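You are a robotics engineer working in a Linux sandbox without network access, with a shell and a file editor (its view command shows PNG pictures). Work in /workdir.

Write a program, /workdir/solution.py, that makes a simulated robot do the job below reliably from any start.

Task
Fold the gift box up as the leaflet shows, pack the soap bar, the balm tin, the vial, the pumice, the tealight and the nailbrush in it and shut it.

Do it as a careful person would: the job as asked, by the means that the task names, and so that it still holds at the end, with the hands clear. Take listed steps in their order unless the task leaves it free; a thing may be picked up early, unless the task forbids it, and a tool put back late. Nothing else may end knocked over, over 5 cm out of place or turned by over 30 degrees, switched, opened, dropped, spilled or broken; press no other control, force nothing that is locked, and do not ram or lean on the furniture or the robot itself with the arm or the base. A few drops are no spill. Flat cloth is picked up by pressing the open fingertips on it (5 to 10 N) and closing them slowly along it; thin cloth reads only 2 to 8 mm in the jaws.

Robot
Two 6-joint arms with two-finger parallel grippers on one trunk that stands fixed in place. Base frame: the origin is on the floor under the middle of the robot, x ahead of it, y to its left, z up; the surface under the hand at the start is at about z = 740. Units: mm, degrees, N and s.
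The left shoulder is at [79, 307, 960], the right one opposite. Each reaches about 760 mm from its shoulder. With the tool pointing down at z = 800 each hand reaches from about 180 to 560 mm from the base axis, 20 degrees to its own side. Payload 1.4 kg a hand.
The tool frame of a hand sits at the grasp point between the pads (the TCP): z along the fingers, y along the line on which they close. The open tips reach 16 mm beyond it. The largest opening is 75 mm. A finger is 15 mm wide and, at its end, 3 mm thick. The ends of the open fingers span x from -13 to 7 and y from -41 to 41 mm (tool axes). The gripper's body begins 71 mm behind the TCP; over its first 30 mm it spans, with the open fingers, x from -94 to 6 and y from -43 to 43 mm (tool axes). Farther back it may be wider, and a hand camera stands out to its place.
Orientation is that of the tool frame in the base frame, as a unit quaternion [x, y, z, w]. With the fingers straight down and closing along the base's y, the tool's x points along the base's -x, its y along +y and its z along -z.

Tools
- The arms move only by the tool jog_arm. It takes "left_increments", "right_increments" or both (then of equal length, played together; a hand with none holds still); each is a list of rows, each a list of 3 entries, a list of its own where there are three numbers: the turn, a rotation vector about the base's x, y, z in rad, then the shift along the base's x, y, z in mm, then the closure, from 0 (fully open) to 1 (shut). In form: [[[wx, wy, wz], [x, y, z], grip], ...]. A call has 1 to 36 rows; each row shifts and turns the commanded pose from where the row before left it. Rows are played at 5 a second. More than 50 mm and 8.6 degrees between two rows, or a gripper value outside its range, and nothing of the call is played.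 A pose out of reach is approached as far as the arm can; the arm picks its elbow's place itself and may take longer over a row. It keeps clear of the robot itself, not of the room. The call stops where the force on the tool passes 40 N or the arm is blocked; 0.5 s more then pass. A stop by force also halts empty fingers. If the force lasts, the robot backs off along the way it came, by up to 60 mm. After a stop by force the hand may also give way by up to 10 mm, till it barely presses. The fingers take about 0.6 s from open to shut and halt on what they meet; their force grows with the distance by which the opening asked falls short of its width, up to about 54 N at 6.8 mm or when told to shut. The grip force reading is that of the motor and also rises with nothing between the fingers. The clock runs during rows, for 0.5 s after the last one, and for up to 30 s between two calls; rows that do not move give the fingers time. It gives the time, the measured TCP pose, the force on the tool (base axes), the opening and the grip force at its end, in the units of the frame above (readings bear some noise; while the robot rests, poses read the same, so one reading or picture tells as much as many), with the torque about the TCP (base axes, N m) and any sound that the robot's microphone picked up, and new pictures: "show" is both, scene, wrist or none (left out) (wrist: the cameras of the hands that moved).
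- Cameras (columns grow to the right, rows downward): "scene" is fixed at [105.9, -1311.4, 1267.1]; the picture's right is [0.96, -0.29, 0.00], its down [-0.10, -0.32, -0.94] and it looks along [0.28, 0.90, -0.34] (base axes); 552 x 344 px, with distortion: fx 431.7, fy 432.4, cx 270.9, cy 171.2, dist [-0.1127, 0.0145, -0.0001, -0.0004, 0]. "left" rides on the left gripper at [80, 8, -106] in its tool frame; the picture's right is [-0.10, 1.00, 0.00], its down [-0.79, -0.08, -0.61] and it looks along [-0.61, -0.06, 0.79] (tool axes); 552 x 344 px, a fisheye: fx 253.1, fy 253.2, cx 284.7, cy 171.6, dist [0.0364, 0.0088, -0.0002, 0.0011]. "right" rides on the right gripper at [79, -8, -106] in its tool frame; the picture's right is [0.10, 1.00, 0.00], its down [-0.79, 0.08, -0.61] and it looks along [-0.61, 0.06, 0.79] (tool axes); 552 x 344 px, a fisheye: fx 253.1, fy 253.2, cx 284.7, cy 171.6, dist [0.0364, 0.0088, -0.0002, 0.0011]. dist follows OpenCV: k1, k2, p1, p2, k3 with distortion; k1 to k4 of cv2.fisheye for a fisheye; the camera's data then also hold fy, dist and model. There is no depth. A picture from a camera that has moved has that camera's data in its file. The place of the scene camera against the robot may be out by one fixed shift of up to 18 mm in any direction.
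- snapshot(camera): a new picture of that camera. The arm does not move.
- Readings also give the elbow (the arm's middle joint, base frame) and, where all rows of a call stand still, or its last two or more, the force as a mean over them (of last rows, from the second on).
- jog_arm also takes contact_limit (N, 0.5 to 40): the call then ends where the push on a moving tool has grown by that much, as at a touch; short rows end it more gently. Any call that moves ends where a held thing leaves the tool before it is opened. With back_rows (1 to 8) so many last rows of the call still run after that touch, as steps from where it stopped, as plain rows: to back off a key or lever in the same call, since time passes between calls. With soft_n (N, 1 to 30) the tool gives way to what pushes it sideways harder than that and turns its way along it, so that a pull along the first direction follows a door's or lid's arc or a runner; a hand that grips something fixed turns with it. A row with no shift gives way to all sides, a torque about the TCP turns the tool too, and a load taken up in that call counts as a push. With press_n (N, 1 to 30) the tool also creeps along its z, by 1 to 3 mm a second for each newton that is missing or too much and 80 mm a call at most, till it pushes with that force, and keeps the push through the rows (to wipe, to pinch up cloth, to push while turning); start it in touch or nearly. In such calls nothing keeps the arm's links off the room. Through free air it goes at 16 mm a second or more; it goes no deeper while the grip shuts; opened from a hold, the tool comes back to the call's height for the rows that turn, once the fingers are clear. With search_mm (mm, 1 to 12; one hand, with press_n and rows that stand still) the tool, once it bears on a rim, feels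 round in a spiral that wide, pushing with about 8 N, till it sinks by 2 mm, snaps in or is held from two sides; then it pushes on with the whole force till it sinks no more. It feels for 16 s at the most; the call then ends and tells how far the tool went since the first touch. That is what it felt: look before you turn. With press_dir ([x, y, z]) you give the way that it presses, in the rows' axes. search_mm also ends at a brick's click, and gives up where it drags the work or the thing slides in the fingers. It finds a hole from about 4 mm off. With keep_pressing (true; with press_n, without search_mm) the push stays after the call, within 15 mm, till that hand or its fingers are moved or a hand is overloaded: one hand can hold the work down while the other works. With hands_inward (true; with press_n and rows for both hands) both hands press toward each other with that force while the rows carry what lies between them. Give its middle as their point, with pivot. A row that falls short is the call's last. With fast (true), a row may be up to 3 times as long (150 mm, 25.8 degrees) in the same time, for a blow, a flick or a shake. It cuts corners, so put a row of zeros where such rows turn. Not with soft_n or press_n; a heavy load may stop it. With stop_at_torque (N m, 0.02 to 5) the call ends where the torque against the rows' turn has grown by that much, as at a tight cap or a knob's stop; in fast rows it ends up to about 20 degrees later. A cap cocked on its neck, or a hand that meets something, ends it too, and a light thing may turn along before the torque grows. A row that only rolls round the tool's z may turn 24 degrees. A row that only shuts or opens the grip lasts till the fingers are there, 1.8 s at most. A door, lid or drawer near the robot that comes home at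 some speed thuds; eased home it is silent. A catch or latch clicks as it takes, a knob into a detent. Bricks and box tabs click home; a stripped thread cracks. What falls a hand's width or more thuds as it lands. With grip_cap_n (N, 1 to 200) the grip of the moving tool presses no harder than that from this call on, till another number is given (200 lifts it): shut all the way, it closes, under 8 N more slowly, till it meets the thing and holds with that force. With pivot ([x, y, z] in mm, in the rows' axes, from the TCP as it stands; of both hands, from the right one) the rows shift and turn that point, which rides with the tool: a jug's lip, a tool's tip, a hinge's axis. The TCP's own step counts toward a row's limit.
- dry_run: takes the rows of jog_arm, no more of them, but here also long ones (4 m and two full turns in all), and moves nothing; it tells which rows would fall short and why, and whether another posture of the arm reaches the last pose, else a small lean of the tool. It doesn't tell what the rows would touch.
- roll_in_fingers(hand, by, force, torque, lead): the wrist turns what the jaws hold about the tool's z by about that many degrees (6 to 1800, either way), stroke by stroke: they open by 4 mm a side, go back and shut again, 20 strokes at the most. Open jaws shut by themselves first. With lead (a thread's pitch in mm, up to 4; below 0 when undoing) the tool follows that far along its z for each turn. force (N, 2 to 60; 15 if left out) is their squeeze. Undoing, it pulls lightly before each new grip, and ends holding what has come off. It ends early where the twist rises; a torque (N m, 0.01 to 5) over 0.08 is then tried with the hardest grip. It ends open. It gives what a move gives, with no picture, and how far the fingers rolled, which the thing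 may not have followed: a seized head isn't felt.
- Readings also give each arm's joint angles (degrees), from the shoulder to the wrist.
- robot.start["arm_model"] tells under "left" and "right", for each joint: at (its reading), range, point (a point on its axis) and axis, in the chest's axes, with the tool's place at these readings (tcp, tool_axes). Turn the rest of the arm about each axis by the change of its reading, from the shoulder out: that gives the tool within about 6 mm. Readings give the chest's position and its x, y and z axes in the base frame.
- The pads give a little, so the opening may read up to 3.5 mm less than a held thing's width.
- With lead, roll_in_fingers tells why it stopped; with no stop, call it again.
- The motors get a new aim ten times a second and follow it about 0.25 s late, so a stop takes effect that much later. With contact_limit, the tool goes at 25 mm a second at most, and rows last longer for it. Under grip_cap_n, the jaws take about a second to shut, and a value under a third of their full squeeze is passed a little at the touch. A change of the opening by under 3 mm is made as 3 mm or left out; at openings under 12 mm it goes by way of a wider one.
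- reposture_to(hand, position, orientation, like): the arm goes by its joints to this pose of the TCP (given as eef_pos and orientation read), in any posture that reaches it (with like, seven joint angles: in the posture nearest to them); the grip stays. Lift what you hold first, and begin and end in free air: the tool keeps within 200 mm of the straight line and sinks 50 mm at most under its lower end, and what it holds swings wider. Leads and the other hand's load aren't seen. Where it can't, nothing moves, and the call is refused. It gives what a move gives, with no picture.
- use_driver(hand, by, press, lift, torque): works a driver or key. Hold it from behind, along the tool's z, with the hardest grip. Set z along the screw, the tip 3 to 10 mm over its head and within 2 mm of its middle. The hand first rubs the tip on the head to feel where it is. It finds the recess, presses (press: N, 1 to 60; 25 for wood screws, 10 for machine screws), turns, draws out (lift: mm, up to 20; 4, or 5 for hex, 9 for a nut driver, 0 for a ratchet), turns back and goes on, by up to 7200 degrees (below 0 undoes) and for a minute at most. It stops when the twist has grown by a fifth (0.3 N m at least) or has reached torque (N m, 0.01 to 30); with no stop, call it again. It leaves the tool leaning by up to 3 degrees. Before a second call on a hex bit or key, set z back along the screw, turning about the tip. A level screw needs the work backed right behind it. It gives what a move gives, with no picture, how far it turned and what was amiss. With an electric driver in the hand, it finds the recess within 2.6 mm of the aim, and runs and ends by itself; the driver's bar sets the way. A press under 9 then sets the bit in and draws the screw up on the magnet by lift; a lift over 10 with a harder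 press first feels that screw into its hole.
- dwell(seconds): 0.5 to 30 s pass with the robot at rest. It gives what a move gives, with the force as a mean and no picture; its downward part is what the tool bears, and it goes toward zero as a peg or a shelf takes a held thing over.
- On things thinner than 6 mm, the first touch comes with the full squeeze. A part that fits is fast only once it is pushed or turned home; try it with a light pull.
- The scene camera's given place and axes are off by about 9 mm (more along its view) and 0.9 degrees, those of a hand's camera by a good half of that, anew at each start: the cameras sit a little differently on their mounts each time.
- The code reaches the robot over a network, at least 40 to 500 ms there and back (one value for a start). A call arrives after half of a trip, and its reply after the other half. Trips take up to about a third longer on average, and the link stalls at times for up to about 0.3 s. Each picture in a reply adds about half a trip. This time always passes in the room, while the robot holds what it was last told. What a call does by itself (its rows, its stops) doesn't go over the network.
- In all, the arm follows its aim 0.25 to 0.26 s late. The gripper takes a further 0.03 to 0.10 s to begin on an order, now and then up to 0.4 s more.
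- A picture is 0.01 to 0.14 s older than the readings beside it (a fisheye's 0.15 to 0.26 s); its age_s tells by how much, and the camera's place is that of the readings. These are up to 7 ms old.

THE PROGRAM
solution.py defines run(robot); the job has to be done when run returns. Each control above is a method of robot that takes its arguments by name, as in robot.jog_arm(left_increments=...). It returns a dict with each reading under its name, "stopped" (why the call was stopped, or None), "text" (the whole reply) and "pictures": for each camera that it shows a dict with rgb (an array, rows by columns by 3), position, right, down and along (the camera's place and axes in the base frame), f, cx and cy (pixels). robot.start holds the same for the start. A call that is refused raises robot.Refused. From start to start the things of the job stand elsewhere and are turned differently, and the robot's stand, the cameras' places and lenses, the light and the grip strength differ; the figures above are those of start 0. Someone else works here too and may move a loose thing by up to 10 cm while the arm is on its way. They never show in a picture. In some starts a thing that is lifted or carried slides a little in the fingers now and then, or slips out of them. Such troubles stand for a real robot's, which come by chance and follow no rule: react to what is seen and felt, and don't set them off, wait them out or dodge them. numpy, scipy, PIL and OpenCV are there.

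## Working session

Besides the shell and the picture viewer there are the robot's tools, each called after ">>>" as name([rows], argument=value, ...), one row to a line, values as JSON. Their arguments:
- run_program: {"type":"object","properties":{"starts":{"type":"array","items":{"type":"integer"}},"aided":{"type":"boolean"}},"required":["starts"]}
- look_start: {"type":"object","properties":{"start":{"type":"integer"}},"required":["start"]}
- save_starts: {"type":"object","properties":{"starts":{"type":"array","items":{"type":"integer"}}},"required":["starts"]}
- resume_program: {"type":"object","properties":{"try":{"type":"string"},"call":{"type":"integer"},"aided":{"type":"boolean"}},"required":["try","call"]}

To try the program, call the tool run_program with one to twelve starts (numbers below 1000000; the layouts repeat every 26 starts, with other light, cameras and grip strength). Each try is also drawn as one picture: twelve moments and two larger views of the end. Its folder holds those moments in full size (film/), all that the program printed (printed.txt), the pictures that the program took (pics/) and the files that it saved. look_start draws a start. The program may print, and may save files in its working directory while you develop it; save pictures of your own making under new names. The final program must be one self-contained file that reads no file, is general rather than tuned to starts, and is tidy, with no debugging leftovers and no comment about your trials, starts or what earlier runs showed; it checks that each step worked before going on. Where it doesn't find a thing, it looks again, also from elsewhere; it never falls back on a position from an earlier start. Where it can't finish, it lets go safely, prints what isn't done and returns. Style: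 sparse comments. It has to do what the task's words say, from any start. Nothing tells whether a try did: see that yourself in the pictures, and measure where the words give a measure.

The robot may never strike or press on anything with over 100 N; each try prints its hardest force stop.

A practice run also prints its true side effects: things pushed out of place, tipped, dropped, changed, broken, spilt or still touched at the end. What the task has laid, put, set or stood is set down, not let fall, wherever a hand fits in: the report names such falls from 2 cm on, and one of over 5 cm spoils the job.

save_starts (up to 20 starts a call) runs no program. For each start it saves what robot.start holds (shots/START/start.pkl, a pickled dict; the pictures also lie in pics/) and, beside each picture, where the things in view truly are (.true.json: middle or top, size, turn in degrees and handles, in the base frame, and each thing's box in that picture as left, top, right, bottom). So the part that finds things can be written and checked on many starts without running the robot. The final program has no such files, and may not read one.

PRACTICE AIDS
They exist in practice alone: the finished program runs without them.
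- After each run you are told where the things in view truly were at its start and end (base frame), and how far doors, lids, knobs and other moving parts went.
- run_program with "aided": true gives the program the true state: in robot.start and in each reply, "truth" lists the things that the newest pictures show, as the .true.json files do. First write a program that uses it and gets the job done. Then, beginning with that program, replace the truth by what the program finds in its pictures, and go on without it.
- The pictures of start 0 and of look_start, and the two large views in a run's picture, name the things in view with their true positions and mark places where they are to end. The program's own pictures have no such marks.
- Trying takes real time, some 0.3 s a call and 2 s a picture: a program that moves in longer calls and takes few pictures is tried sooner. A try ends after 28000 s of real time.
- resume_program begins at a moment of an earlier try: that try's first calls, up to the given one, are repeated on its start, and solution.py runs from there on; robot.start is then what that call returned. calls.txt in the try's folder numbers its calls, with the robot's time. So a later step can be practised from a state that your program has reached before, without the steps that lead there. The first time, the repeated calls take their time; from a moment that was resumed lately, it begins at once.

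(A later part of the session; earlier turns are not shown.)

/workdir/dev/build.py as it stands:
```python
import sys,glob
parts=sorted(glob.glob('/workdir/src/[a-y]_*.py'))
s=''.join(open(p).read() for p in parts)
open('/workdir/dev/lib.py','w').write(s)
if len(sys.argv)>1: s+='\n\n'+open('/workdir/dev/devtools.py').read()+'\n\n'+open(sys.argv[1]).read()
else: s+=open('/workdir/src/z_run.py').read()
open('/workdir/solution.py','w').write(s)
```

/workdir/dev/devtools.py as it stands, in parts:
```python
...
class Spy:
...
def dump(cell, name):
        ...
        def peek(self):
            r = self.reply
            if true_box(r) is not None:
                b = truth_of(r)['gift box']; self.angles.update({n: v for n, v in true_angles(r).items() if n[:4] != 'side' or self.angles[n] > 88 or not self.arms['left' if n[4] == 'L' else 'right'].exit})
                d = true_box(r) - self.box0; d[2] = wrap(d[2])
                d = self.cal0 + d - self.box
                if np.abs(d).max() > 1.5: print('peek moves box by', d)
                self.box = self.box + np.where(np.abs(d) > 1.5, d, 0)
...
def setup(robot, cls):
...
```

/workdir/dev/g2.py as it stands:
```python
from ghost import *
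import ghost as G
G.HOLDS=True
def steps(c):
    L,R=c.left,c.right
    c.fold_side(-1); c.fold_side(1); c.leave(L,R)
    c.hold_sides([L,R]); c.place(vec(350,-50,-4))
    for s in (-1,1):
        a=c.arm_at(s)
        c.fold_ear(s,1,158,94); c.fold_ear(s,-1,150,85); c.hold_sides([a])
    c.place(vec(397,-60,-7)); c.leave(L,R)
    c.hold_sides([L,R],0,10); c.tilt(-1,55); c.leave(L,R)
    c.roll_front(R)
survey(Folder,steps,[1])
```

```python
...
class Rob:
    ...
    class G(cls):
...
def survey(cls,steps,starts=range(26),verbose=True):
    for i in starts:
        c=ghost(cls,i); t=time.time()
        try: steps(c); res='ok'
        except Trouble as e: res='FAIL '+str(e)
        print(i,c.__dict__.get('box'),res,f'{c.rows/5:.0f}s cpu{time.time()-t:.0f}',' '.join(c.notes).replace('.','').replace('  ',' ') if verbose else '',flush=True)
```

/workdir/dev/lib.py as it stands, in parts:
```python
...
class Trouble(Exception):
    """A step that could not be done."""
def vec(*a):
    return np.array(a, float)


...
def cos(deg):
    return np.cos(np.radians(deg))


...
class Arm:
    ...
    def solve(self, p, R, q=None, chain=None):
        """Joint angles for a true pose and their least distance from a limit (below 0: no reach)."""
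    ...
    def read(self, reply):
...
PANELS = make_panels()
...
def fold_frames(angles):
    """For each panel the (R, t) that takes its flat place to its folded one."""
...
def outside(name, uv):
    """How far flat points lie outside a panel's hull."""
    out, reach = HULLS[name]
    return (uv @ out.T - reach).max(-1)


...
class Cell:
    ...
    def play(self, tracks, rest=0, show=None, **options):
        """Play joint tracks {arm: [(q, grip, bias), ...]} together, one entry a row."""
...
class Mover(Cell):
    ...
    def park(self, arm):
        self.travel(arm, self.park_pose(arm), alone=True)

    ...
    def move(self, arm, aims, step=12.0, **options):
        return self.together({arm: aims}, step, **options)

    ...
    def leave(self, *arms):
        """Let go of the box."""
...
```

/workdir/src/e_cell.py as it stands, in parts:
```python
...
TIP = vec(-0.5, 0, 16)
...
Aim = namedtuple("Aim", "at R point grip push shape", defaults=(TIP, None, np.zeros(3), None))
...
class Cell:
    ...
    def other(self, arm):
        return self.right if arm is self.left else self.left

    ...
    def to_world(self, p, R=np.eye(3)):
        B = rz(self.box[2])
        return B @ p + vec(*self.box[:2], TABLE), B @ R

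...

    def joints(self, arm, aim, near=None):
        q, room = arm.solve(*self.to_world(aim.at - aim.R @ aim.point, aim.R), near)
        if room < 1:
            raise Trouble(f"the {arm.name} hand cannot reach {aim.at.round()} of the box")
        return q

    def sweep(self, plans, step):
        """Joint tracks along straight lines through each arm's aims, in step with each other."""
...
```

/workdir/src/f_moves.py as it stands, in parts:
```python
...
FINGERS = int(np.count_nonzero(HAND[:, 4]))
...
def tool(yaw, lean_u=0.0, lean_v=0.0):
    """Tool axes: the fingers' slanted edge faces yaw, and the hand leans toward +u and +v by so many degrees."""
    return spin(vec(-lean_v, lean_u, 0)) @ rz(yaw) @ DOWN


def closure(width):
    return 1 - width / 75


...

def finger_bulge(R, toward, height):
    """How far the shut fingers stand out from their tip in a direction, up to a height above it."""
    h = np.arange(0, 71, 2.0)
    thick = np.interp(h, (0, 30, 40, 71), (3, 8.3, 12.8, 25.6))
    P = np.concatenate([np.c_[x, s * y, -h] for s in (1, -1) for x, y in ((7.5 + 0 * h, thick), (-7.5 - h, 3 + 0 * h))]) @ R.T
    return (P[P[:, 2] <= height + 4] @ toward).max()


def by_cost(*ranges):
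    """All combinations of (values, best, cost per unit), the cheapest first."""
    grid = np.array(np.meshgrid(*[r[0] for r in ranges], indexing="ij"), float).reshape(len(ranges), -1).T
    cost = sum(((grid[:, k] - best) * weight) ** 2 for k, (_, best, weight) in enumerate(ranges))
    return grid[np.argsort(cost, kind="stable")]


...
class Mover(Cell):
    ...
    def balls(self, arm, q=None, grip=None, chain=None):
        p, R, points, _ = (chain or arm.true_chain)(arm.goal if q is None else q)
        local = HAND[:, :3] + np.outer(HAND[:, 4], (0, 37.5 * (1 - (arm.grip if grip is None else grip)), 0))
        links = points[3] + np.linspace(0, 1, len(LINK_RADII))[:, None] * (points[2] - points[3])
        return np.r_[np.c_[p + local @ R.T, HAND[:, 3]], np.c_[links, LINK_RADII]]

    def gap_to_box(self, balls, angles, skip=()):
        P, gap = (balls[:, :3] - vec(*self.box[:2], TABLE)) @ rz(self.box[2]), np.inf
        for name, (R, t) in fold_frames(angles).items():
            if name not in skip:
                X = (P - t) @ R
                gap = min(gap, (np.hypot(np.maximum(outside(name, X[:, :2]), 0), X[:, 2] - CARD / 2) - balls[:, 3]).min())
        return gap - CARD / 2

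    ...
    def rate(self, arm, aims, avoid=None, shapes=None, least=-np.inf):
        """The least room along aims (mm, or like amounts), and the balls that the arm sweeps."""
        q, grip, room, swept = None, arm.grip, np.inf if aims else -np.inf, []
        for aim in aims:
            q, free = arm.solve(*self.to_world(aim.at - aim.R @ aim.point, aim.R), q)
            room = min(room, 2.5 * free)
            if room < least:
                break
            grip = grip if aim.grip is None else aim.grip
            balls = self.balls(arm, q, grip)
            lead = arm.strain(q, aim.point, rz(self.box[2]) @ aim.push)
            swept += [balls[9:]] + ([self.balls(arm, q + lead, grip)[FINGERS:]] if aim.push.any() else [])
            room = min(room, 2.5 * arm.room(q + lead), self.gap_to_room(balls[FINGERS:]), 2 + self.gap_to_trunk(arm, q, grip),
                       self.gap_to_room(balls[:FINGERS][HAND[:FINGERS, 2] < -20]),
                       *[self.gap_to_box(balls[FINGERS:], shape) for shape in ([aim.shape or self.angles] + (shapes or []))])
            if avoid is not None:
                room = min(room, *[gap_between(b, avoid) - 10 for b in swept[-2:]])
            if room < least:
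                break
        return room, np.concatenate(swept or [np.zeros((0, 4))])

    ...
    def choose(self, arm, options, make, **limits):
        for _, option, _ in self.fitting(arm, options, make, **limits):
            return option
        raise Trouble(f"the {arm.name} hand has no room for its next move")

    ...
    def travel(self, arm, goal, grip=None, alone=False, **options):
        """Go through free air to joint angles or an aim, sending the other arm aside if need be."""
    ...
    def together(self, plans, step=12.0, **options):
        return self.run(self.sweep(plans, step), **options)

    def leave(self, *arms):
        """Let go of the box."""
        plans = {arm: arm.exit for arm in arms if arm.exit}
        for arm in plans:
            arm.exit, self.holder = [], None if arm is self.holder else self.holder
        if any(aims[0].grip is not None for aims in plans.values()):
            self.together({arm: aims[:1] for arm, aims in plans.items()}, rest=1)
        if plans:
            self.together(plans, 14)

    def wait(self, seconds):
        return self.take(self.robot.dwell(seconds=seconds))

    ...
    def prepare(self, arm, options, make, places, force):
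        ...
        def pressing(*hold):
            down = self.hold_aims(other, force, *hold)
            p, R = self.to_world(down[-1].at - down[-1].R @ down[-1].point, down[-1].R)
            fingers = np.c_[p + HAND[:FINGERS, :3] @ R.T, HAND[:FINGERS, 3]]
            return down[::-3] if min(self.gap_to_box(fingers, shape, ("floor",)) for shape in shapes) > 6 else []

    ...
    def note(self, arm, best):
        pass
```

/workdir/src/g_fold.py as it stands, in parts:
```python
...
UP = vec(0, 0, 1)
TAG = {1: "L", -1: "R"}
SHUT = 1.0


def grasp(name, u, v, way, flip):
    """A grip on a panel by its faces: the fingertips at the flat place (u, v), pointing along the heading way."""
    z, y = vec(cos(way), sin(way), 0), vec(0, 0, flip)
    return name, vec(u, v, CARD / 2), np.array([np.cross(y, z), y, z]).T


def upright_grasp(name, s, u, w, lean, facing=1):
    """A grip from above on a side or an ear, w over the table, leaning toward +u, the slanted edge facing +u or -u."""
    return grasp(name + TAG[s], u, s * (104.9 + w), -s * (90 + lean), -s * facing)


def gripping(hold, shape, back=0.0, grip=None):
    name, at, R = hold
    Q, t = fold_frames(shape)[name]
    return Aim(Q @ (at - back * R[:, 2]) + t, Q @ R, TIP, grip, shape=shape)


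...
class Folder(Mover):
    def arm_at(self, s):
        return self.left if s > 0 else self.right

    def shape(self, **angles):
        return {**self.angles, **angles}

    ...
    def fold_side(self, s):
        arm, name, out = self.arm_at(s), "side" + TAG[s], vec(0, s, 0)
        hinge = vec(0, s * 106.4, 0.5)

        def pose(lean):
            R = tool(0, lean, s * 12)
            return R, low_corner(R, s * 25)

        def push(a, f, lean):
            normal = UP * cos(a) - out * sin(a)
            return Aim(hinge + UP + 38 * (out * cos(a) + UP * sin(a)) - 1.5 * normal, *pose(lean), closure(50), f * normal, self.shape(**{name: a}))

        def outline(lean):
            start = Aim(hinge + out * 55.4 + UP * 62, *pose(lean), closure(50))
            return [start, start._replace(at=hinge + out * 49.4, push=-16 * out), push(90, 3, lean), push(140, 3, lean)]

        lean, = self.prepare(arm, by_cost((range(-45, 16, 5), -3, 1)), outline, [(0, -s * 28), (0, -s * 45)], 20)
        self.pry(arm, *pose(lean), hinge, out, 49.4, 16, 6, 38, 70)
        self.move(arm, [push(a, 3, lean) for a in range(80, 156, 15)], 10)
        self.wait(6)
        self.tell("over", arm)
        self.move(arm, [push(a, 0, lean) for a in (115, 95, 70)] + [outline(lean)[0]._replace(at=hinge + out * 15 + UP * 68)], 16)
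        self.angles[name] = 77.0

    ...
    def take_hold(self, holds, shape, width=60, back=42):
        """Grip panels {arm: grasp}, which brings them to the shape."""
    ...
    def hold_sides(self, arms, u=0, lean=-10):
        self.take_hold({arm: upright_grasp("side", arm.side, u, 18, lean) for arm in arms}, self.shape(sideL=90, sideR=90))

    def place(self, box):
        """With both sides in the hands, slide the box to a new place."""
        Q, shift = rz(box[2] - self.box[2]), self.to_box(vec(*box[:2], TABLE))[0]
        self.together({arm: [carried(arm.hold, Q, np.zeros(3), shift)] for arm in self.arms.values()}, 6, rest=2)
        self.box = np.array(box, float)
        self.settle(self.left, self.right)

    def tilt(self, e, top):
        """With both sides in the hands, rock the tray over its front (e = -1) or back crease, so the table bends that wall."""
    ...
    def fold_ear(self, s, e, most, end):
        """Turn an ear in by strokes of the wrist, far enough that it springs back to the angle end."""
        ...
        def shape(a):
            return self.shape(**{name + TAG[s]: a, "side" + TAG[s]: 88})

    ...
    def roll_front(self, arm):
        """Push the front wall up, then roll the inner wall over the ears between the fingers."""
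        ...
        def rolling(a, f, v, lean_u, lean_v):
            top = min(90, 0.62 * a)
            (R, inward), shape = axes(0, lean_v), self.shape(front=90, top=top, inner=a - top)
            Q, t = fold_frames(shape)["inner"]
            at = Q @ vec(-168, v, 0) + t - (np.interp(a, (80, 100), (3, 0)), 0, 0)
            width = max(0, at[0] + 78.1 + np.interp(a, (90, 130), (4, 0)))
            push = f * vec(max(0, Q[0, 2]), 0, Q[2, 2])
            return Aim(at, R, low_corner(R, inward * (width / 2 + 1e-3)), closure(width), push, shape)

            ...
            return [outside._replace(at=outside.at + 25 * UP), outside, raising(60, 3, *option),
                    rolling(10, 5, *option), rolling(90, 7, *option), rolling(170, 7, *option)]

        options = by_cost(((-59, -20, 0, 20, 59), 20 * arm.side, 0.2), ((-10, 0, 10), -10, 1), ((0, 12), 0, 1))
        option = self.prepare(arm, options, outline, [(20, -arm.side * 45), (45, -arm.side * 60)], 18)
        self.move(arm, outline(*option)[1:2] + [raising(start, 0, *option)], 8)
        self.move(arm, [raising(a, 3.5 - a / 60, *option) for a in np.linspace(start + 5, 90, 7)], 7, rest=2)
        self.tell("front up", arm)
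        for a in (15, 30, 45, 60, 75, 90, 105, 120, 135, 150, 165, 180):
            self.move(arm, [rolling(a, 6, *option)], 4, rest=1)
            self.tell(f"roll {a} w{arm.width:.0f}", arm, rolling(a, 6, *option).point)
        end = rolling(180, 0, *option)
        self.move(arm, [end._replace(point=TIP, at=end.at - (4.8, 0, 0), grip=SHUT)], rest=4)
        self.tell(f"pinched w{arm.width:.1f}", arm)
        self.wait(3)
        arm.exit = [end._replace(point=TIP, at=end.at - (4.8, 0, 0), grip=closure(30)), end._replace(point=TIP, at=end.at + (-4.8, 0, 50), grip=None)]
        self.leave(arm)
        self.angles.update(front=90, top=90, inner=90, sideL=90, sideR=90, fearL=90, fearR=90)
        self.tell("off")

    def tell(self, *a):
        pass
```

>>> resume_program(try="023_start1", call=128, aided=true)

```text
start 1: the program ran to its end; ended at 380 s after 28 calls; force stops 0; side effects: gift box is still touched; gift box inner is still touched; picture: runs/024_start1/film.png
truly, at the start (base frame, mm): gift box middle [362.0, -56.0, 741.0], turned -97.0 degrees; soap bar middle [357.0, 182.0, 757.0], turned -96.0 degrees; gift box inside top [364.0, -56.0, 743.0], turned -97.0 degrees; balm tin middle [440.0, 167.0, 757.0], turned -110.0 degrees; vial middle [524.0, 151.0, 757.0], turned -103.0 degrees; pumice middle [339.0, -346.0, 757.0], turned 59.0 degrees; tealight middle [418.0, -379.0, 756.0], turned 67.0 degrees; nailbrush middle [496.0, -413.0, 757.0], turned 73.0 degrees; yellow t-shirt middle [492.0, 481.0, 773.0], its own corners (two of the hem, then the upper outer ends) [[507.0, 525.0, 741.0], [512.0, 470.0, 741.0], [511.0, 382.0, 741.0], [441.0, 526.0, 741.0]], the middle of its top edge [490.0, 451.0, 797.0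], 19% lying open; muslin middle [504.0, -653.0, 754.0], its own corners [[494.0, -583.0, 741.0], [440.0, -628.0, 741.0], [534.0, -691.0, 767.0], [579.0, -621.0, 741.0]], 22% lying open; brush board middle [418.0, -379.0, 744.0], turned 67.0 degrees; soap board middle [440.0, 167.0, 744.0], turned -100.0 degrees; gift box left front ear middle [276.0, 86.0, 741.0], turned to -0.0 degrees (shut 90.0, open 0.0); gift box left side middle [378.0, 74.0, 741.0], turned to 0.0 degrees (shut 90.0, open 0.0)
truly, at the end (base frame, mm): gift box middle [397.0, -60.0, 741.0], turned -96.0 degrees; soap bar middle [354.0, 184.0, 757.0], turned -95.0 degrees; gift box inside top [398.0, -60.0, 743.0], turned -96.0 degrees; balm tin middle [439.0, 172.0, 757.0], turned -109.0 degrees; vial middle [522.0, 158.0, 757.0], turned -102.0 degrees; pumice middle [339.0, -346.0, 757.0], turned 59.0 degrees; tealight middle [418.0, -379.0, 756.0], turned 67.0 degrees; nailbrush middle [496.0, -413.0, 757.0], turned 73.0 degrees; gift box inner wall middle [340.0, -54.0, 803.0], turned to 8.3 degrees (shut 90.0, open 0.0); gift box right front ear middle [321.0, -139.0, 773.0], turned to 103.0 degrees (shut 90.0, open 0.0); gift box left back ear middle [478.0, 20.0, 773.0], turned to 91.1 degrees (shut 90.0, open 0.0); gift box left side middle [409.0, 54.0, 765.0], turned to 71.3 degrees (shut 90.0, open 0.0); gift box wall top middle [315.0, -51.0, 792.0], turned to 67.1 degrees (shut 90.0, open 0.0); gift box front wall middle [316.0, -51.0, 766.0], turned to 80.5 degrees (shut 90.0, open 0.0); gift box back wall middle [497.0, -71.0, 741.0], turned to 0.1 degrees (shut 90.0, open 0.0); gift box left front ear middle [341.0, 34.0, 774.0], turned to 105.3 degrees (shut 90.0, open 0.0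)
truly, parts that move: gift box left front ear turns from 90 (shut) to 0 (open) degrees: -0 at the start, -2.3 to 149.9 on the way, 105.3 at the end; gift box left side turns from 90 (shut) to 0 (open) degrees: 0 at the start, 0 to 90.1 on the way, 71.3 at the end; gift box right side turns from 90 (shut) to 0 (open) degrees: 77.2 at the start, 70.9 to 90.5 on the way, 75.7 at the end; gift box left back ear turns from 90 (shut) to 0 (open) degrees: 91.2 at the start, 91.1 to 91.2 on the way, 91.1 at the end; gift box right back ear turns from 90 (shut) to 0 (open) degrees: 88.6 at the start, 88.4 to 88.6 on the way, 88.4 at the end; gift box right front ear turns from 90 (shut) to 0 (open) degrees: 0 at the start, 0 to 148.4 on the way, 103 at the end; gift box front wall turns from 90 (shut) to 0 (open) degrees: 0.1 at the start, 0 to 101.9 on the way, 80.5 at the end; gift box wall top turns from 90 (shut) to 0 (open) degrees: -0 at the start, -0 to 67.4 on the way, 67.1 at the end
tilted t324 r tip[-49,-107,72] lag[-3,-0,-2] P[0.9,-0.2,-1.8] box[359. -55.  -6.] z804.0 tilt54 sideL=89 fearR=87 front=54
bent t332 box[397. -60.  -6.] sideR=77 sideL=73
CHECKPOINT bent call 133
 plan right [-59, 0, 0] [20, 45, -20, 0, 20] 10
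front up t353 r tip[-80,-58,94] lag[3,1,1] P[1.4,0.1,-0.2] inner=6 top=6 front=84 fearL=88
roll 15 w11 t355 r tip[-57,-57,92] lag[13,2,-0] P[3.0,0.3,-0.1] inner=8 top=10 fearR=114 fearL=106 front=95
roll 30 w20 t356 r tip[-49,-57,90] lag[12,2,1] P[3.3,0.2,-2.5] inner=12 sideL=71 top=14 fearR=129 fearL=117 front=97
roll 45 w30 t358 r tip[-41,-57,85] lag[12,2,3] P[2.7,0.2,-4.6] inner=13 sideL=69 top=20 fearR=139 fearL=124 front=99
roll 60 w37 t360 r tip[-33,-57,77] lag[13,2,2] P[1.4,0.2,-4.5] sideL=67 top=32 front=101 fearL=126
roll 75 w40 t361 r tip[-30,-57,68] lag[11,2,2] P[0.1,0.1,-5.0] fearR=137 top=43 fearL=129
roll 90 w46 t362 r tip[-28,-57,62] lag[9,2,6] P[-0.1,-0.5,-8.6] top=51 sideL=70 fearL=138 sideR=71
roll 105 w46 t364 r tip[-28,-57,60] lag[8,2,15] P[0.8,-0.1,-11.9] fearR=139 top=52 fearL=140
roll 120 w40 t365 r tip[-27,-57,59] lag[12,2,23] P[1.4,-0.0,-15.9] fearR=142 top=54 sideL=72 fearL=142 sideR=73
roll 135 w36 t367 r tip[-28,-57,57] lag[16,2,30] P[1.9,0.3,-18.8] fearR=143 fearL=143
roll 150 w27 t368 r tip[-28,-57,56] lag[23,2,36] P[1.6,0.4,-20.8] top=57 sideL=74
roll 165 w20 t369 r tip[-31,-56,56] lag[29,3,39] P[1.4,0.7,-21.7] inner=11 fearR=146 top=60 sideR=75 fearL=146
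roll 180 w10 t371 r tip[-37,-56,55] lag[31,3,40] P[0.7,0.9,-20.1] inner=9 top=62
pinched w0.0 t373 r tip[-44,-56,54] lag[29,3,39] P[0.6,0.9,-20.4] fearR=147 top=64 sideL=76 fearL=147
off t379 fearR=103 sideL=71 top=67 front=80 fearL=106
CHECKPOINT rolled call 155
```

```bash
cd /workdir; python - <<'EOF'
p='src/g_fold.py'; s=open(p).read()
s=s.replace("push(90, 3, lean), push(140, 3, lean)]","push(90, 3, lean), push(165, 9, lean)]")
s=s.replace("[push(a, 3, lean) for a in range(80, 156, 15)], 10)","[push(a, a / 18, lean) for a in range(75, 166, 15)], 10)")
s=s.replace("[push(a, 0, lean) for a in (115, 95, 70)]","[push(a, f, lean) for a, f in ((145, 2), (120, 0), (95, 0), (75, 0))]")
s=s.replace("self.angles[name] = 77.0","self.angles[name] = 93.0")
s=s.replace("top = min(90, 0.62 * a)","top = np.clip(a - 12, a / 2, 90)")
s=s.replace('''            self.move(arm, [rolling(a, 6, *option)], 4, rest=1)
            self.tell(f"roll {a} w{arm.width:.0f}", arm, rolling(a, 6, *option).point)''','''            self.move(arm, [rolling(a, 4.5, *option)], 4, rest=1)
            self.tell(f"roll {a} w{arm.width:.0f}", arm, rolling(a, 6, *option).point)''')
s=s.replace("self.shape(sideL=90, sideR=90))\n","self.shape(sideL=88, sideR=88))\n        self.angles.update({\"side\" + TAG[arm.side]: 89.0 for arm in arms})\n")
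open(p,'w').write(s)
EOF
cat > dev/e6.py <<'EOF'
def run(robot):
    c = setup(robot, Folder)
    L, R = c.left, c.right
    try:
        c.fold_side(-1); c.peek(); c.fold_side(1); c.leave(L, R); c.peek(); c.tell('sides')
        dump(c, 'sides')
        c.park(L); c.park(R)
        c.hold_sides([L, R]); c.place(vec(370, -60, -8) + c.cal0 - c.box0); c.peek(); c.tell('placed', R)
        for s in (-1, 1):
            a = c.arm_at(s)
            c.fold_ear(s, 1, 154, 94); c.fold_ear(s, -1, 148, 85); c.hold_sides([a], 0, 10 if s > 0 else -10); c.peek()
        c.leave(R); c.hold_sides([R], 0, 10)
        c.place(vec(397, -60, -7) + c.cal0 - c.box0)
        c.tilt(-1, 55); c.leave(L, R); c.peek(); c.tell('bent')
        dump(c, 'bent')
        c.roll_front(R); c.peek()
        dump(c, 'rolled')
    except Trouble as e: print('TROUBLE', e)
    c.play({R: []}, rest=1, show='both')
EOF
python dev/build.py dev/e6.py; cd dev; python g2.py
```

```text
1 [397. -60.  -7.] ok 273s cpu11 r[-5]h[0,28,0,-15,30]11 l[-5]h[0,-28,0,-15,20]10 r[0,155,1,12]h[-]154 r[25,150,-1,-12]h[-]146 l[0,150,1,0]h[-]150 l[98,158,-1,0]h[-]157 l[20,150,-1,-12]h[-]147 r[-20,0,0]h[20,45,-60,15,30]9
```

>>> run_program(starts=[1], aided=true)

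```text
start 1: the program ran to its end; ended at 359 s after 144 calls; force stops 0; side effects: gift box front is still touched; gift box inner is still touched; picture: runs/025_start1/film.png
truly, at the start (base frame, mm): gift box middle [362.0, -56.0, 741.0], turned -97.0 degrees; soap bar middle [357.0, 182.0, 757.0], turned -96.0 degrees; gift box inside top [364.0, -56.0, 743.0], turned -97.0 degrees; balm tin middle [440.0, 167.0, 757.0], turned -110.0 degrees; vial middle [524.0, 151.0, 757.0], turned -103.0 degrees; pumice middle [339.0, -346.0, 757.0], turned 59.0 degrees; tealight middle [418.0, -379.0, 756.0], turned 67.0 degrees; nailbrush middle [496.0, -413.0, 757.0], turned 73.0 degrees; yellow t-shirt middle [492.0, 481.0, 773.0], its own corners (two of the hem, then the upper outer ends) [[507.0, 525.0, 741.0], [512.0, 470.0, 741.0], [511.0, 382.0, 741.0], [441.0, 526.0, 741.0]], the middle of its top edge [490.0, 451.0, 797.0], 19% lying open; muslin middle [504.0, -653.0, 754.0], its own corners [[494.0, -583.0, 741.0], [440.0, -628.0, 741.0], [534.0, -691.0, 767.0], [579.0, -621.0, 741.0]], 22% lying open; brush board middle [418.0, -379.0, 744.0], turned 67.0 degrees; soap board middle [440.0, 167.0, 744.0], turned -100.0 degrees; gift box left front ear middle [276.0, 86.0, 741.0], turned to -0.0 degrees (shut 90.0, open 0.0); gift box left side middle [378.0, 74.0, 741.0], turned to 0.0 degrees (shut 90.0, open 0.0)
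truly, at the end (base frame, mm): gift box middle [396.0, -62.0, 742.0], turned -96.0 degrees; soap bar middle [357.0, 182.0, 757.0], turned -96.0 degrees; gift box inside top [398.0, -63.0, 743.0], turned -96.0 degrees; balm tin middle [440.0, 167.0, 757.0], turned -110.0 degrees; vial middle [524.0, 151.0, 757.0], turned -103.0 degrees; pumice middle [339.0, -346.0, 757.0], turned 59.0 degrees; tealight middle [418.0, -379.0, 756.0], turned 67.0 degrees; nailbrush middle [496.0, -413.0, 757.0], turned 73.0 degrees; gift box right front ear middle [315.0, -131.0, 767.0], turned to 90.0 degrees (shut 90.0, open 0.0); gift box left back ear middle [477.0, 8.0, 766.0], turned to 90.0 degrees (shut 90.0, open 0.0); gift box wall top middle [324.0, -54.0, 791.0], turned to 97.9 degrees (shut 90.0, open 0.0); gift box left side middle [408.0, 43.0, 767.0], turned to 90.4 degrees (shut 90.0, open 0.0); gift box inner wall middle [338.0, -56.0, 769.0], turned to 55.4 degrees (shut 90.0, open 0.0); gift box front wall middle [320.0, -54.0, 767.0], turned to 90.5 degrees (shut 90.0, open 0.0); gift box right side middle [384.0, -168.0, 767.0], turned to 90.5 degrees (shut 90.0, open 0.0); gift box back wall middle [497.0, -73.0, 742.0], turned to 1.1 degrees (shut 90.0, open 0.0)
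truly, parts that move: gift box left front ear turns from 90 (shut) to 0 (open) degrees: -0 at the start, -26.8 to 146.1 on the way, 95.9 at the end; gift box left side turns from 90 (shut) to 0 (open) degrees: 0 at the start, 0 to 145.9 on the way, 90.4 at the end; gift box right side turns from 90 (shut) to 0 (open) degrees: 0 at the start, 0 to 148.3 on the way, 90.5 at the end; gift box right back ear turns from 90 (shut) to 0 (open) degrees: 0 at the start, -34 to 153.7 on the way, 90.7 at the end; gift box right front ear turns from 90 (shut) to 0 (open) degrees: -0 at the start, -34 to 146.6 on the way, 90 at the end; gift box back wall turns from 90 (shut) to 0 (open) degrees: -0 at the start, -2.2 to 1.4 on the way, 1.1 at the end; gift box front wall turns from 90 (shut) to 0 (open) degrees: -0 at the start, -0 to 90.8 on the way, 90.5 at the end; gift box wall top turns from 90 (shut) to 0 (open) degrees: -0 at the start, -0 to 98.6 on the way, 97.9 at the end
p[-93,-86,32] lag[2,-2,-1] P[-0.8,0.3,1.6] fearR=47
held t181 r tip[-49,-92,32] lag[-3,-1,-0] P[0.5,0.0,-0.5] fearR=147
off t187 box[371. -60.  -8.] fearR=85
 plan left [-11, 144, 1, -12] None 143
ear t202 l tip[107,112,32] lag[2,-1,1] P[-0.0,-0.2,-0.4] box[371. -61.  -8.] sideR=88
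held t210 l tip[48,90,33] lag[0,2,1] P[0.5,0.5,-0.4] box[370. -60.  -7.] bearL=144
off t215 box[370. -61.  -7.] bearL=81 sideL=86
 plan left [94, 154, -1, 0] None 153
ear t225 l tip[71,64,30] lag[1,3,-3] P[-0.0,-0.3,0.4] box[370. -61.  -8.] bearL=94
held t234 l tip[40,87,31] lag[8,-0,-1] P[-1.0,0.2,1.3] box[373. -61.  -9.] z744.0 tilt1 bearL=152
off t239 box[371. -61.  -8.] bearL=90
 plan left [-11, 79, 1, -12] None 78
ear t246 l tip[-119,116,31] lag[-1,0,-1] P[-0.0,0.1,-0.2] sideL=87
held t253 l tip[-83,60,33] lag[-1,-2,-1] P[0.4,-0.1,-1.6] box[370. -61.  -7.] fearL=78
off t257 fearL=42 sideL=86
 plan left [44, 148, -1, 0] None 148
ear t267 l tip[-96,86,32] lag[1,1,-0] P[-0.1,-0.1,-0.8] box[371. -61.  -8.] fearL=44
held t276 l tip[-48,90,32] lag[-2,-1,-0] P[0.4,0.3,-0.3] box[369. -60.  -7.] fearL=146
off t282 box[370. -60.  -7.] fearL=85
tilted t311 r tip[-47,-108,72] lag[-1,-1,-1] P[-0.7,-0.2,0.3] box[361. -56.  -7.] z805.0 tilt54 sideL=88 front=52 back=-2
bent t319 box[397. -61.  -6.] sideL=86 back=1
CHECKPOINT bent call 126
 plan right [-59, 0, 0] [20, 45, -40, 0, 30] 13
front up t342 r tip[-79,-59,95] lag[4,0,2] P[1.3,0.2,-0.4] inner=6 top=7 fearR=89 fearL=89 front=84
roll 15 w11 t343 r tip[-62,-58,93] lag[9,1,1] P[2.9,0.3,-1.2] inner=10 top=11 fearR=90 fearL=91 front=91
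roll 30 w21 t345 r tip[-57,-59,92] lag[4,0,3] P[3.6,-0.1,-2.8] inner=13 top=15 fearR=92
roll 45 w30 t346 r tip[-46,-59,85] lag[6,0,2] P[2.8,0.2,-3.8] sideL=84 top=30 fearR=94 fearL=93
roll 60 w37 t348 r tip[-39,-59,78] lag[6,-0,4] P[1.9,0.2,-3.9] top=42
roll 75 w43 t349 r tip[-34,-59,66] lag[6,-0,2] P[0.7,0.2,-3.8] top=59 sideR=86
roll 90 w46 t351 r tip[-32,-59,54] lag[4,0,1] P[-0.5,-0.1,-3.7] fearR=96 sideL=87 top=74 sideR=87 fearL=97
roll 105 w46 t352 r tip[-32,-59,45] lag[4,-0,2] P[-0.1,-0.0,-4.5] sideL=89 top=86 sideR=89
roll 120 w41 t354 r tip[-36,-60,37] lag[2,-0,3] P[0.5,-0.4,-5.3] fearR=93 sideL=90 top=97 sideR=90
roll 135 w36 t355 r tip[-42,-60,35] lag[2,-1,8] P[1.2,-0.3,-7.0] inner=19
roll 150 w28 t357 r tip[-49,-60,33] lag[2,-1,12] P[1.4,-0.2,-9.1] fearR=91 inner=32
TROUBLE a move was stopped: stopped in row 4 (right hand): the held thing left the tool; the commanded pose is now the measured one
```

```bash
cd /workdir; head -32 runs/025_start1/printed.txt | cut -c1-200
```

```text
 plan right [-5] [0, 28, 0, -15, 30] 11
squeezed t17 r tip[-3,-151,1] lag[-3,4,0] P[0.6,14.9,-3.4] box[362. -56.  -7.] 
pried t21 r tip[-4,-140,31] lag[-4,5,0] P[0.4,15.5,-4.8] sideR=38
under t25 r tip[-1,-160,3] lag[-1,2,1] P[0.0,-0.3,-0.5] sideR=15
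up t28 r tip[-1,-125,36] lag[-1,-2,3] P[0.3,4.9,-0.7] sideR=65
over t36 r tip[4,-48,28] lag[-1,-3,9] P[1.0,5.0,-13.9] sideR=148 bearR=-34 fearR=-34
 plan left [-5] [0, -28, 0, -15, 20] 10
squeezed t54 l tip[-1,149,1] lag[-1,-7,0] P[0.3,-14.4,-2.8] box[363. -56.  -7.] sideR=86 fearR=-15
pried t58 l tip[-1,140,28] lag[-1,-5,-3] P[-0.1,-15.1,-3.1] sideL=33
under t62 l tip[-1,160,2] lag[-1,-1,0] P[0.1,-0.1,0.3] sideL=12
up t65 l tip[-1,132,33] lag[-1,9,-0] P[0.1,-5.9,0.3] sideL=53 bearR=-15
over t74 l tip[5,47,29] lag[-1,1,11] P[1.2,-4.4,-12.8] sideL=146 bearL=-27 fearL=-27
sides t79 sideL=85 bearL=-11 fearL=-11
CHECKPOINT sides call 30
placed t95 r tip[0,-108,18] lag[0,-1,0] P[0.0,0.3,-0.2] box[371. -60.  -7.] sideL=88
 plan right [-15, 145, 1, 0] None 145
ear t103 r tip[105,-116,29] lag[1,-1,-3] P[-0.1,-0.2,0.8] 
held t112 r tip[48,-91,30] lag[1,-2,-3] P[-0.3,0.3,0.6] box[369. -59.  -8.] z743.0 tilt1 bearR=146
off t117 box[370. -59.  -8.] bearR=81
 plan right [90, 154, -1, 0] None 154
ear t127 r tip[74,-62,32] lag[0,-1,-1] P[-0.1,-0.4,0.6] bearR=90
held t135 r tip[34,-87,32] lag[2,0,-1] P[-0.4,0.1,0.8] box[372. -59.  -7.] bearR=154
off t141 box[371. -59.  -8.] bearR=91
 plan right [-15, 85, 1, -12] None 84
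ear t149 r tip[-120,-121,32] lag[-2,-2,0] P[0.3,-0.1,0.3] 
held t156 r tip[-77,-59,35] lag[-0,2,1] P[0.3,0.7,-3.5] fearR=84
off t161 fearR=46
 plan right [47, 148, -1, 0] None 148
ear t171 r tip[-93,-86,32] lag[2,-2,-1] P[-0.8,0.3,1.6] fearR=47
held t181 r tip[-49,-92,32] lag[-3,-1,-0] P[0.5,0.0,-0.5] fearR=147
off t187 box[371. -60.  -8.] fearR=85
 plan left [-11, 144, 1, -12] None 143
```

```bash
cd /workdir; python - <<'EOF'
p='src/g_fold.py'; s=open(p).read()
a=s.index('        for a in (15, 30, 45, 60, 75, 90, 105'); b=s.index('    def tell(self')
s=s[:a]+'''        self.move(arm, [rolling(a, 4.5, *option) for a in range(15, 106, 15)], 5)
        self.insist(arm, [rolling(a, 5.5, *option) for a in (120, 135, 150)], 5)
        self.tell(f"rolled w{arm.width:.1f}", arm)
        end = rolling(180, 0, *option)
        end = end._replace(point=end.point * (1, 0, 1), at=vec(-73.3, option[0], 22))
        self.insist(arm, [end._replace(grip=closure(18), push=-2 * UP), end._replace(grip=SHUT)], 3, rest=3)
        self.tell(f"pinched w{arm.width:.1f}", arm)
        self.wait(2)
        arm.exit = [end._replace(grip=closure(36)), end._replace(at=end.at + 45 * UP, grip=None)]
        self.leave(arm)
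        self.angles.update(front=90, top=90, inner=90, sideL=90, sideR=90, fearL=90, fearR=90)
        self.tell("off")

    def hold_wall(self, arm, avoid, shapes, force=5):
        """Grip the front wall or the hand's own side, clear of the other arm's sweep, and bear down on it."""
        def hold(wall, along, lean):
            if wall:
                return upright_grasp("side", arm.side, along, 20, -lean)
            name, at, R = grasp("front", -76.6 - 20, -arm.side * along, -arm.side * lean, arm.side)
            return name, at + (0, 0, 3.3), R

        def aims(*option):
            g = hold(*option)
            fingers = self.balls(arm, arm.solve(*self.tool_pose(gripping(g, self.angles)))[0], SHUT)[:FINGERS]
            clear = min(self.gap_to_box(fingers, shape, TRAY) for shape in shapes) > 8
            return [gripping(g, self.angles, 40, closure(45)), gripping(g, self.angles, 0, SHUT)] if clear else []

        options = by_cost(((0, 1), 1, 5), ((-70, -45, -20), -45, 0.3), ((0, 15, 30, 45), 15, 0.6))
        best = max(((min(room, 14), -k, o) for k, o in enumerate(options)
                    for room in [self.rate(arm, aims(*o), avoid, shapes, 2)[0]]), key=lambda b: b[:2])
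        self.note(arm, (best[0], best[2], None))
        if best[0] < 2:
            raise Trouble(f"the {arm.name} hand has no room to hold the box")
        self.take_hold({arm: hold(*best[2])}, self.angles, 45, 40)
        self.move(arm, [arm.hold._replace(push=-force * UP)])
        arm.exit.insert(0, arm.hold)

    def raise_lid(self, arm):
        """Slip the fingers under a wing from the side and swing the back wall and the lid up."""
        s, name = arm.side, "wing" + TAG[arm.side]

        def push(a, f, yaw, lean_u, lean_v, out=0):
            lid = np.interp(a, (0, 95, 135), (0, 8, 45))
            shape, R = self.shape(back=a - lid, lid=lid), tool(s * yaw, lean_u, s * lean_v)
            Q, t = fold_frames(shape)[name]
            at = Q @ vec(205, s * 126, 0) + t
            X = (at + FINGER_SKIN @ R.T - t) @ Q
            at = at - Q[:, 2] * X[outside(name, X[:, :2]) < 0, 2].max() + (0, s * out, 0)
            return Aim(at, R, TIP, SHUT, f * (Q[:, 2] - vec(0, s * max(0, cos(a)), 0)), shape)

        start = self.angles["back"] + self.angles["lid"]

        def outline(*pose):
            under = push(start - 5, 0, *pose, out=28)
            return [under._replace(at=under.at + (0, s * 12, 50), shape=None), under._replace(shape=None),
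                    *[push(a, 1.5, *pose) for a in (start, 60, 90, 135)]]

        pose = self.choose(arm, by_cost((range(-60, 41, 20), 0, 0.3), ((-15, 0, 15), 0, 1), ((35, 45, 55), 45, 1)), outline)
        aims = outline(*pose)
        self.note(arm, (self.rate(arm, aims)[0], pose, None))
        self.leave(arm)
        self.travel(arm, aims[0])
        self.hold_wall(self.other(arm), self.rate(arm, aims)[1], [aim.shape for aim in aims[2:]])
        self.move(arm, [aims[1], push(start - 5, 0, *pose)], 10)
        for a in (45, 70, 90, 110, 135):
            self.move(arm, [push(b, 1.5, *pose) for b in (a - 10, a)], 9, rest=1)
            self.tell(f"lid {a}", arm)
        self.wait(4)
        self.move(arm, [push(a, 0, *pose) for a in (120, 100, 80, 65)] + [push(65, 0, *pose, out=45)], 14)
        self.angles.update(back=53, lid=22)
        self.tell("off")

    def fold_wing(self, s):
        """Grip a wing from above and turn it about its crease."""
        arm, name = self.arm_at(s), "wing" + TAG[s]

        def hold(tilt):
            return grasp(name, 236, s * 131, 180 + s * tilt, s)

        def shape(a, back, lid):
            return self.shape(**{name: a, "back": back, "lid": lid})

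        def turned(tilt, back, lid):
            return [gripping(hold(tilt), shape(a, back, lid)) for a in range(0, 151, 15)]

        def first(tilt, back, lid, away=0):
            aim = gripping(hold(tilt), self.angles, 0, closure(60))
            return aim._replace(R=turned(tilt, back, lid)[0].R, at=aim.at - away * turned(tilt, back, lid)[0].R[:, 2])

        def outline(*option):
            return [first(*option, 40), first(*option)] + [aim._replace(grip=SHUT) for aim in turned(*option)[::2]]

        option = self.choose(arm, by_cost(((18, 25, 32), 25, 1), ((70,), 70, 1), ((25, 35, 45), 30, 0.5)), outline)
        aims = outline(*option)
        self.note(arm, (self.rate(arm, aims)[0], option, None))
        self.travel(arm, aims[0])
        self.leave(self.other(arm))
        self.hold_wall(self.other(arm), self.rate(arm, aims)[1], [aims[-1].shape])
        self.move(arm, aims[1:2], 10, rest=1)
        arc = turned(*option)
        self.move(arm, [aims[1]._replace(grip=closure(22)), arc[0]._replace(grip=closure(16)), arc[0]._replace(grip=SHUT)], 7, rest=2)
        self.tell("wing", arm)
        self.move(arm, arc[1:], 6)
        self.wait(5)
        self.tell("held", arm)
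        self.move(arm, arc[-2:5:-1], 6)
        self.angles[name] = 88
        end = gripping(hold(option[0]), self.angles)
        arm.exit = [end._replace(grip=closure(30)), end._replace(at=end.at - 45 * end.R[:, 2])]
        self.move(arm, [end])
        self.leave(arm)
        self.tell("off")

'''+s[b:]
s=s.replace('''SHUT = 1.0
''','''SHUT = 1.0
TRAY = [name for name in PANELS if name[:4] not in ("lid", "flap", "wing")]
''')
open(p,'w').write(s)
p='src/f_moves.py'; s=open(p).read()
a=s.index('def finger_bulge'); b=s.index('def by_cost')
s=s[:a]+'''def make_skin():
    """Points on the four long edges of the shut fingers, from the middle of their tip."""
    h = np.arange(0, 71, 2.0)
    thick = np.interp(h, (0, 30, 40, 71), (3, 8.3, 12.8, 25.6))
    return np.concatenate([np.c_[x, s * thick, -h] for s in (1, -1) for x in (7.5 + 0 * h, -7.5 - h)])


FINGER_SKIN = make_skin()


'''+s[b:]
s=s.replace('''    def leave(self, *arms):''','''    def insist(self, arm, aims, step, **options):
        """Move through aims although card slides between the pads."""
        for aim in aims:
            for _ in range(3):
                stopped = self.play(self.sweep({arm: [aim]}, step), **options)["stopped"]
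                if not stopped:
                    break
                if "held thing" not in stopped:
                    raise Trouble("a move was stopped: " + stopped)

    def leave(self, *arms):''')
s=s.replace("arm.solve(*self.to_world(aim.at - aim.R @ aim.point, aim.R), q)","arm.solve(*self.tool_pose(aim), q)")
s=s.replace("self.to_world(down[-1].at - down[-1].R @ down[-1].point, down[-1].R)","self.tool_pose(down[-1])")
s=s.replace('''        if any(aims[0].grip is not None for aims in plans.values()):
            self.together({arm: aims[:1] for arm, aims in plans.items()}, rest=1)
        if plans:
            self.together(plans, 14)
''','''        if len({len(aims) for aims in plans.values()}) > 1:
            groups = [{arm: aims} for arm, aims in plans.items()]
        else:
            groups = [plans] if plans else []
        for group in groups:
            self.together({arm: aims[:-1] for arm, aims in group.items()}, rest=2)
            self.together({arm: aims[-1:] for arm, aims in group.items()}, 14)
''')
open(p,'w').write(s)
p='src/e_cell.py'; s=open(p).read()
s=s.replace('''    def joints(self, arm, aim, near=None):
        q, room = arm.solve(*self.to_world(aim.at - aim.R @ aim.point, aim.R), near)''','''    def tool_pose(self, aim):
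        return self.to_world(aim.at - aim.R @ aim.point, aim.R)

    def joints(self, arm, aim, near=None):
        q, room = arm.solve(*self.tool_pose(aim), near)''')
open(p,'w').write(s)
EOF
cat > dev/g2.py <<'EOF'
from ghost import *
import ghost as G
G.HOLDS=True
def steps(c):
    L,R=c.left,c.right
    c.box=vec(397,-61,-6); c.angles.update(front=90, top=90, inner=90, sideL=90, sideR=90, fearL=90, fearR=90,bearL=90,bearR=90)
    c.hold_sides([L,R],20,-45); c.place(vec(375,-60,-6)); c.tilt(1,55); c.leave(L,R); c.hold_sides([L,R]); c.place(vec(325,-60,-4)); c.leave(L,R)
    c.raise_lid(R)
    c.fold_wing(-1); c.fold_wing(1)
survey(Folder,steps,[1])
EOF
python dev/build.py dev/e0.py; cd dev; python g2.py
```

```text
1 [375. -60.  -6.] FAIL the left hand cannot reach [ 58. 107.  57.] of the box 12s cpu0 
```

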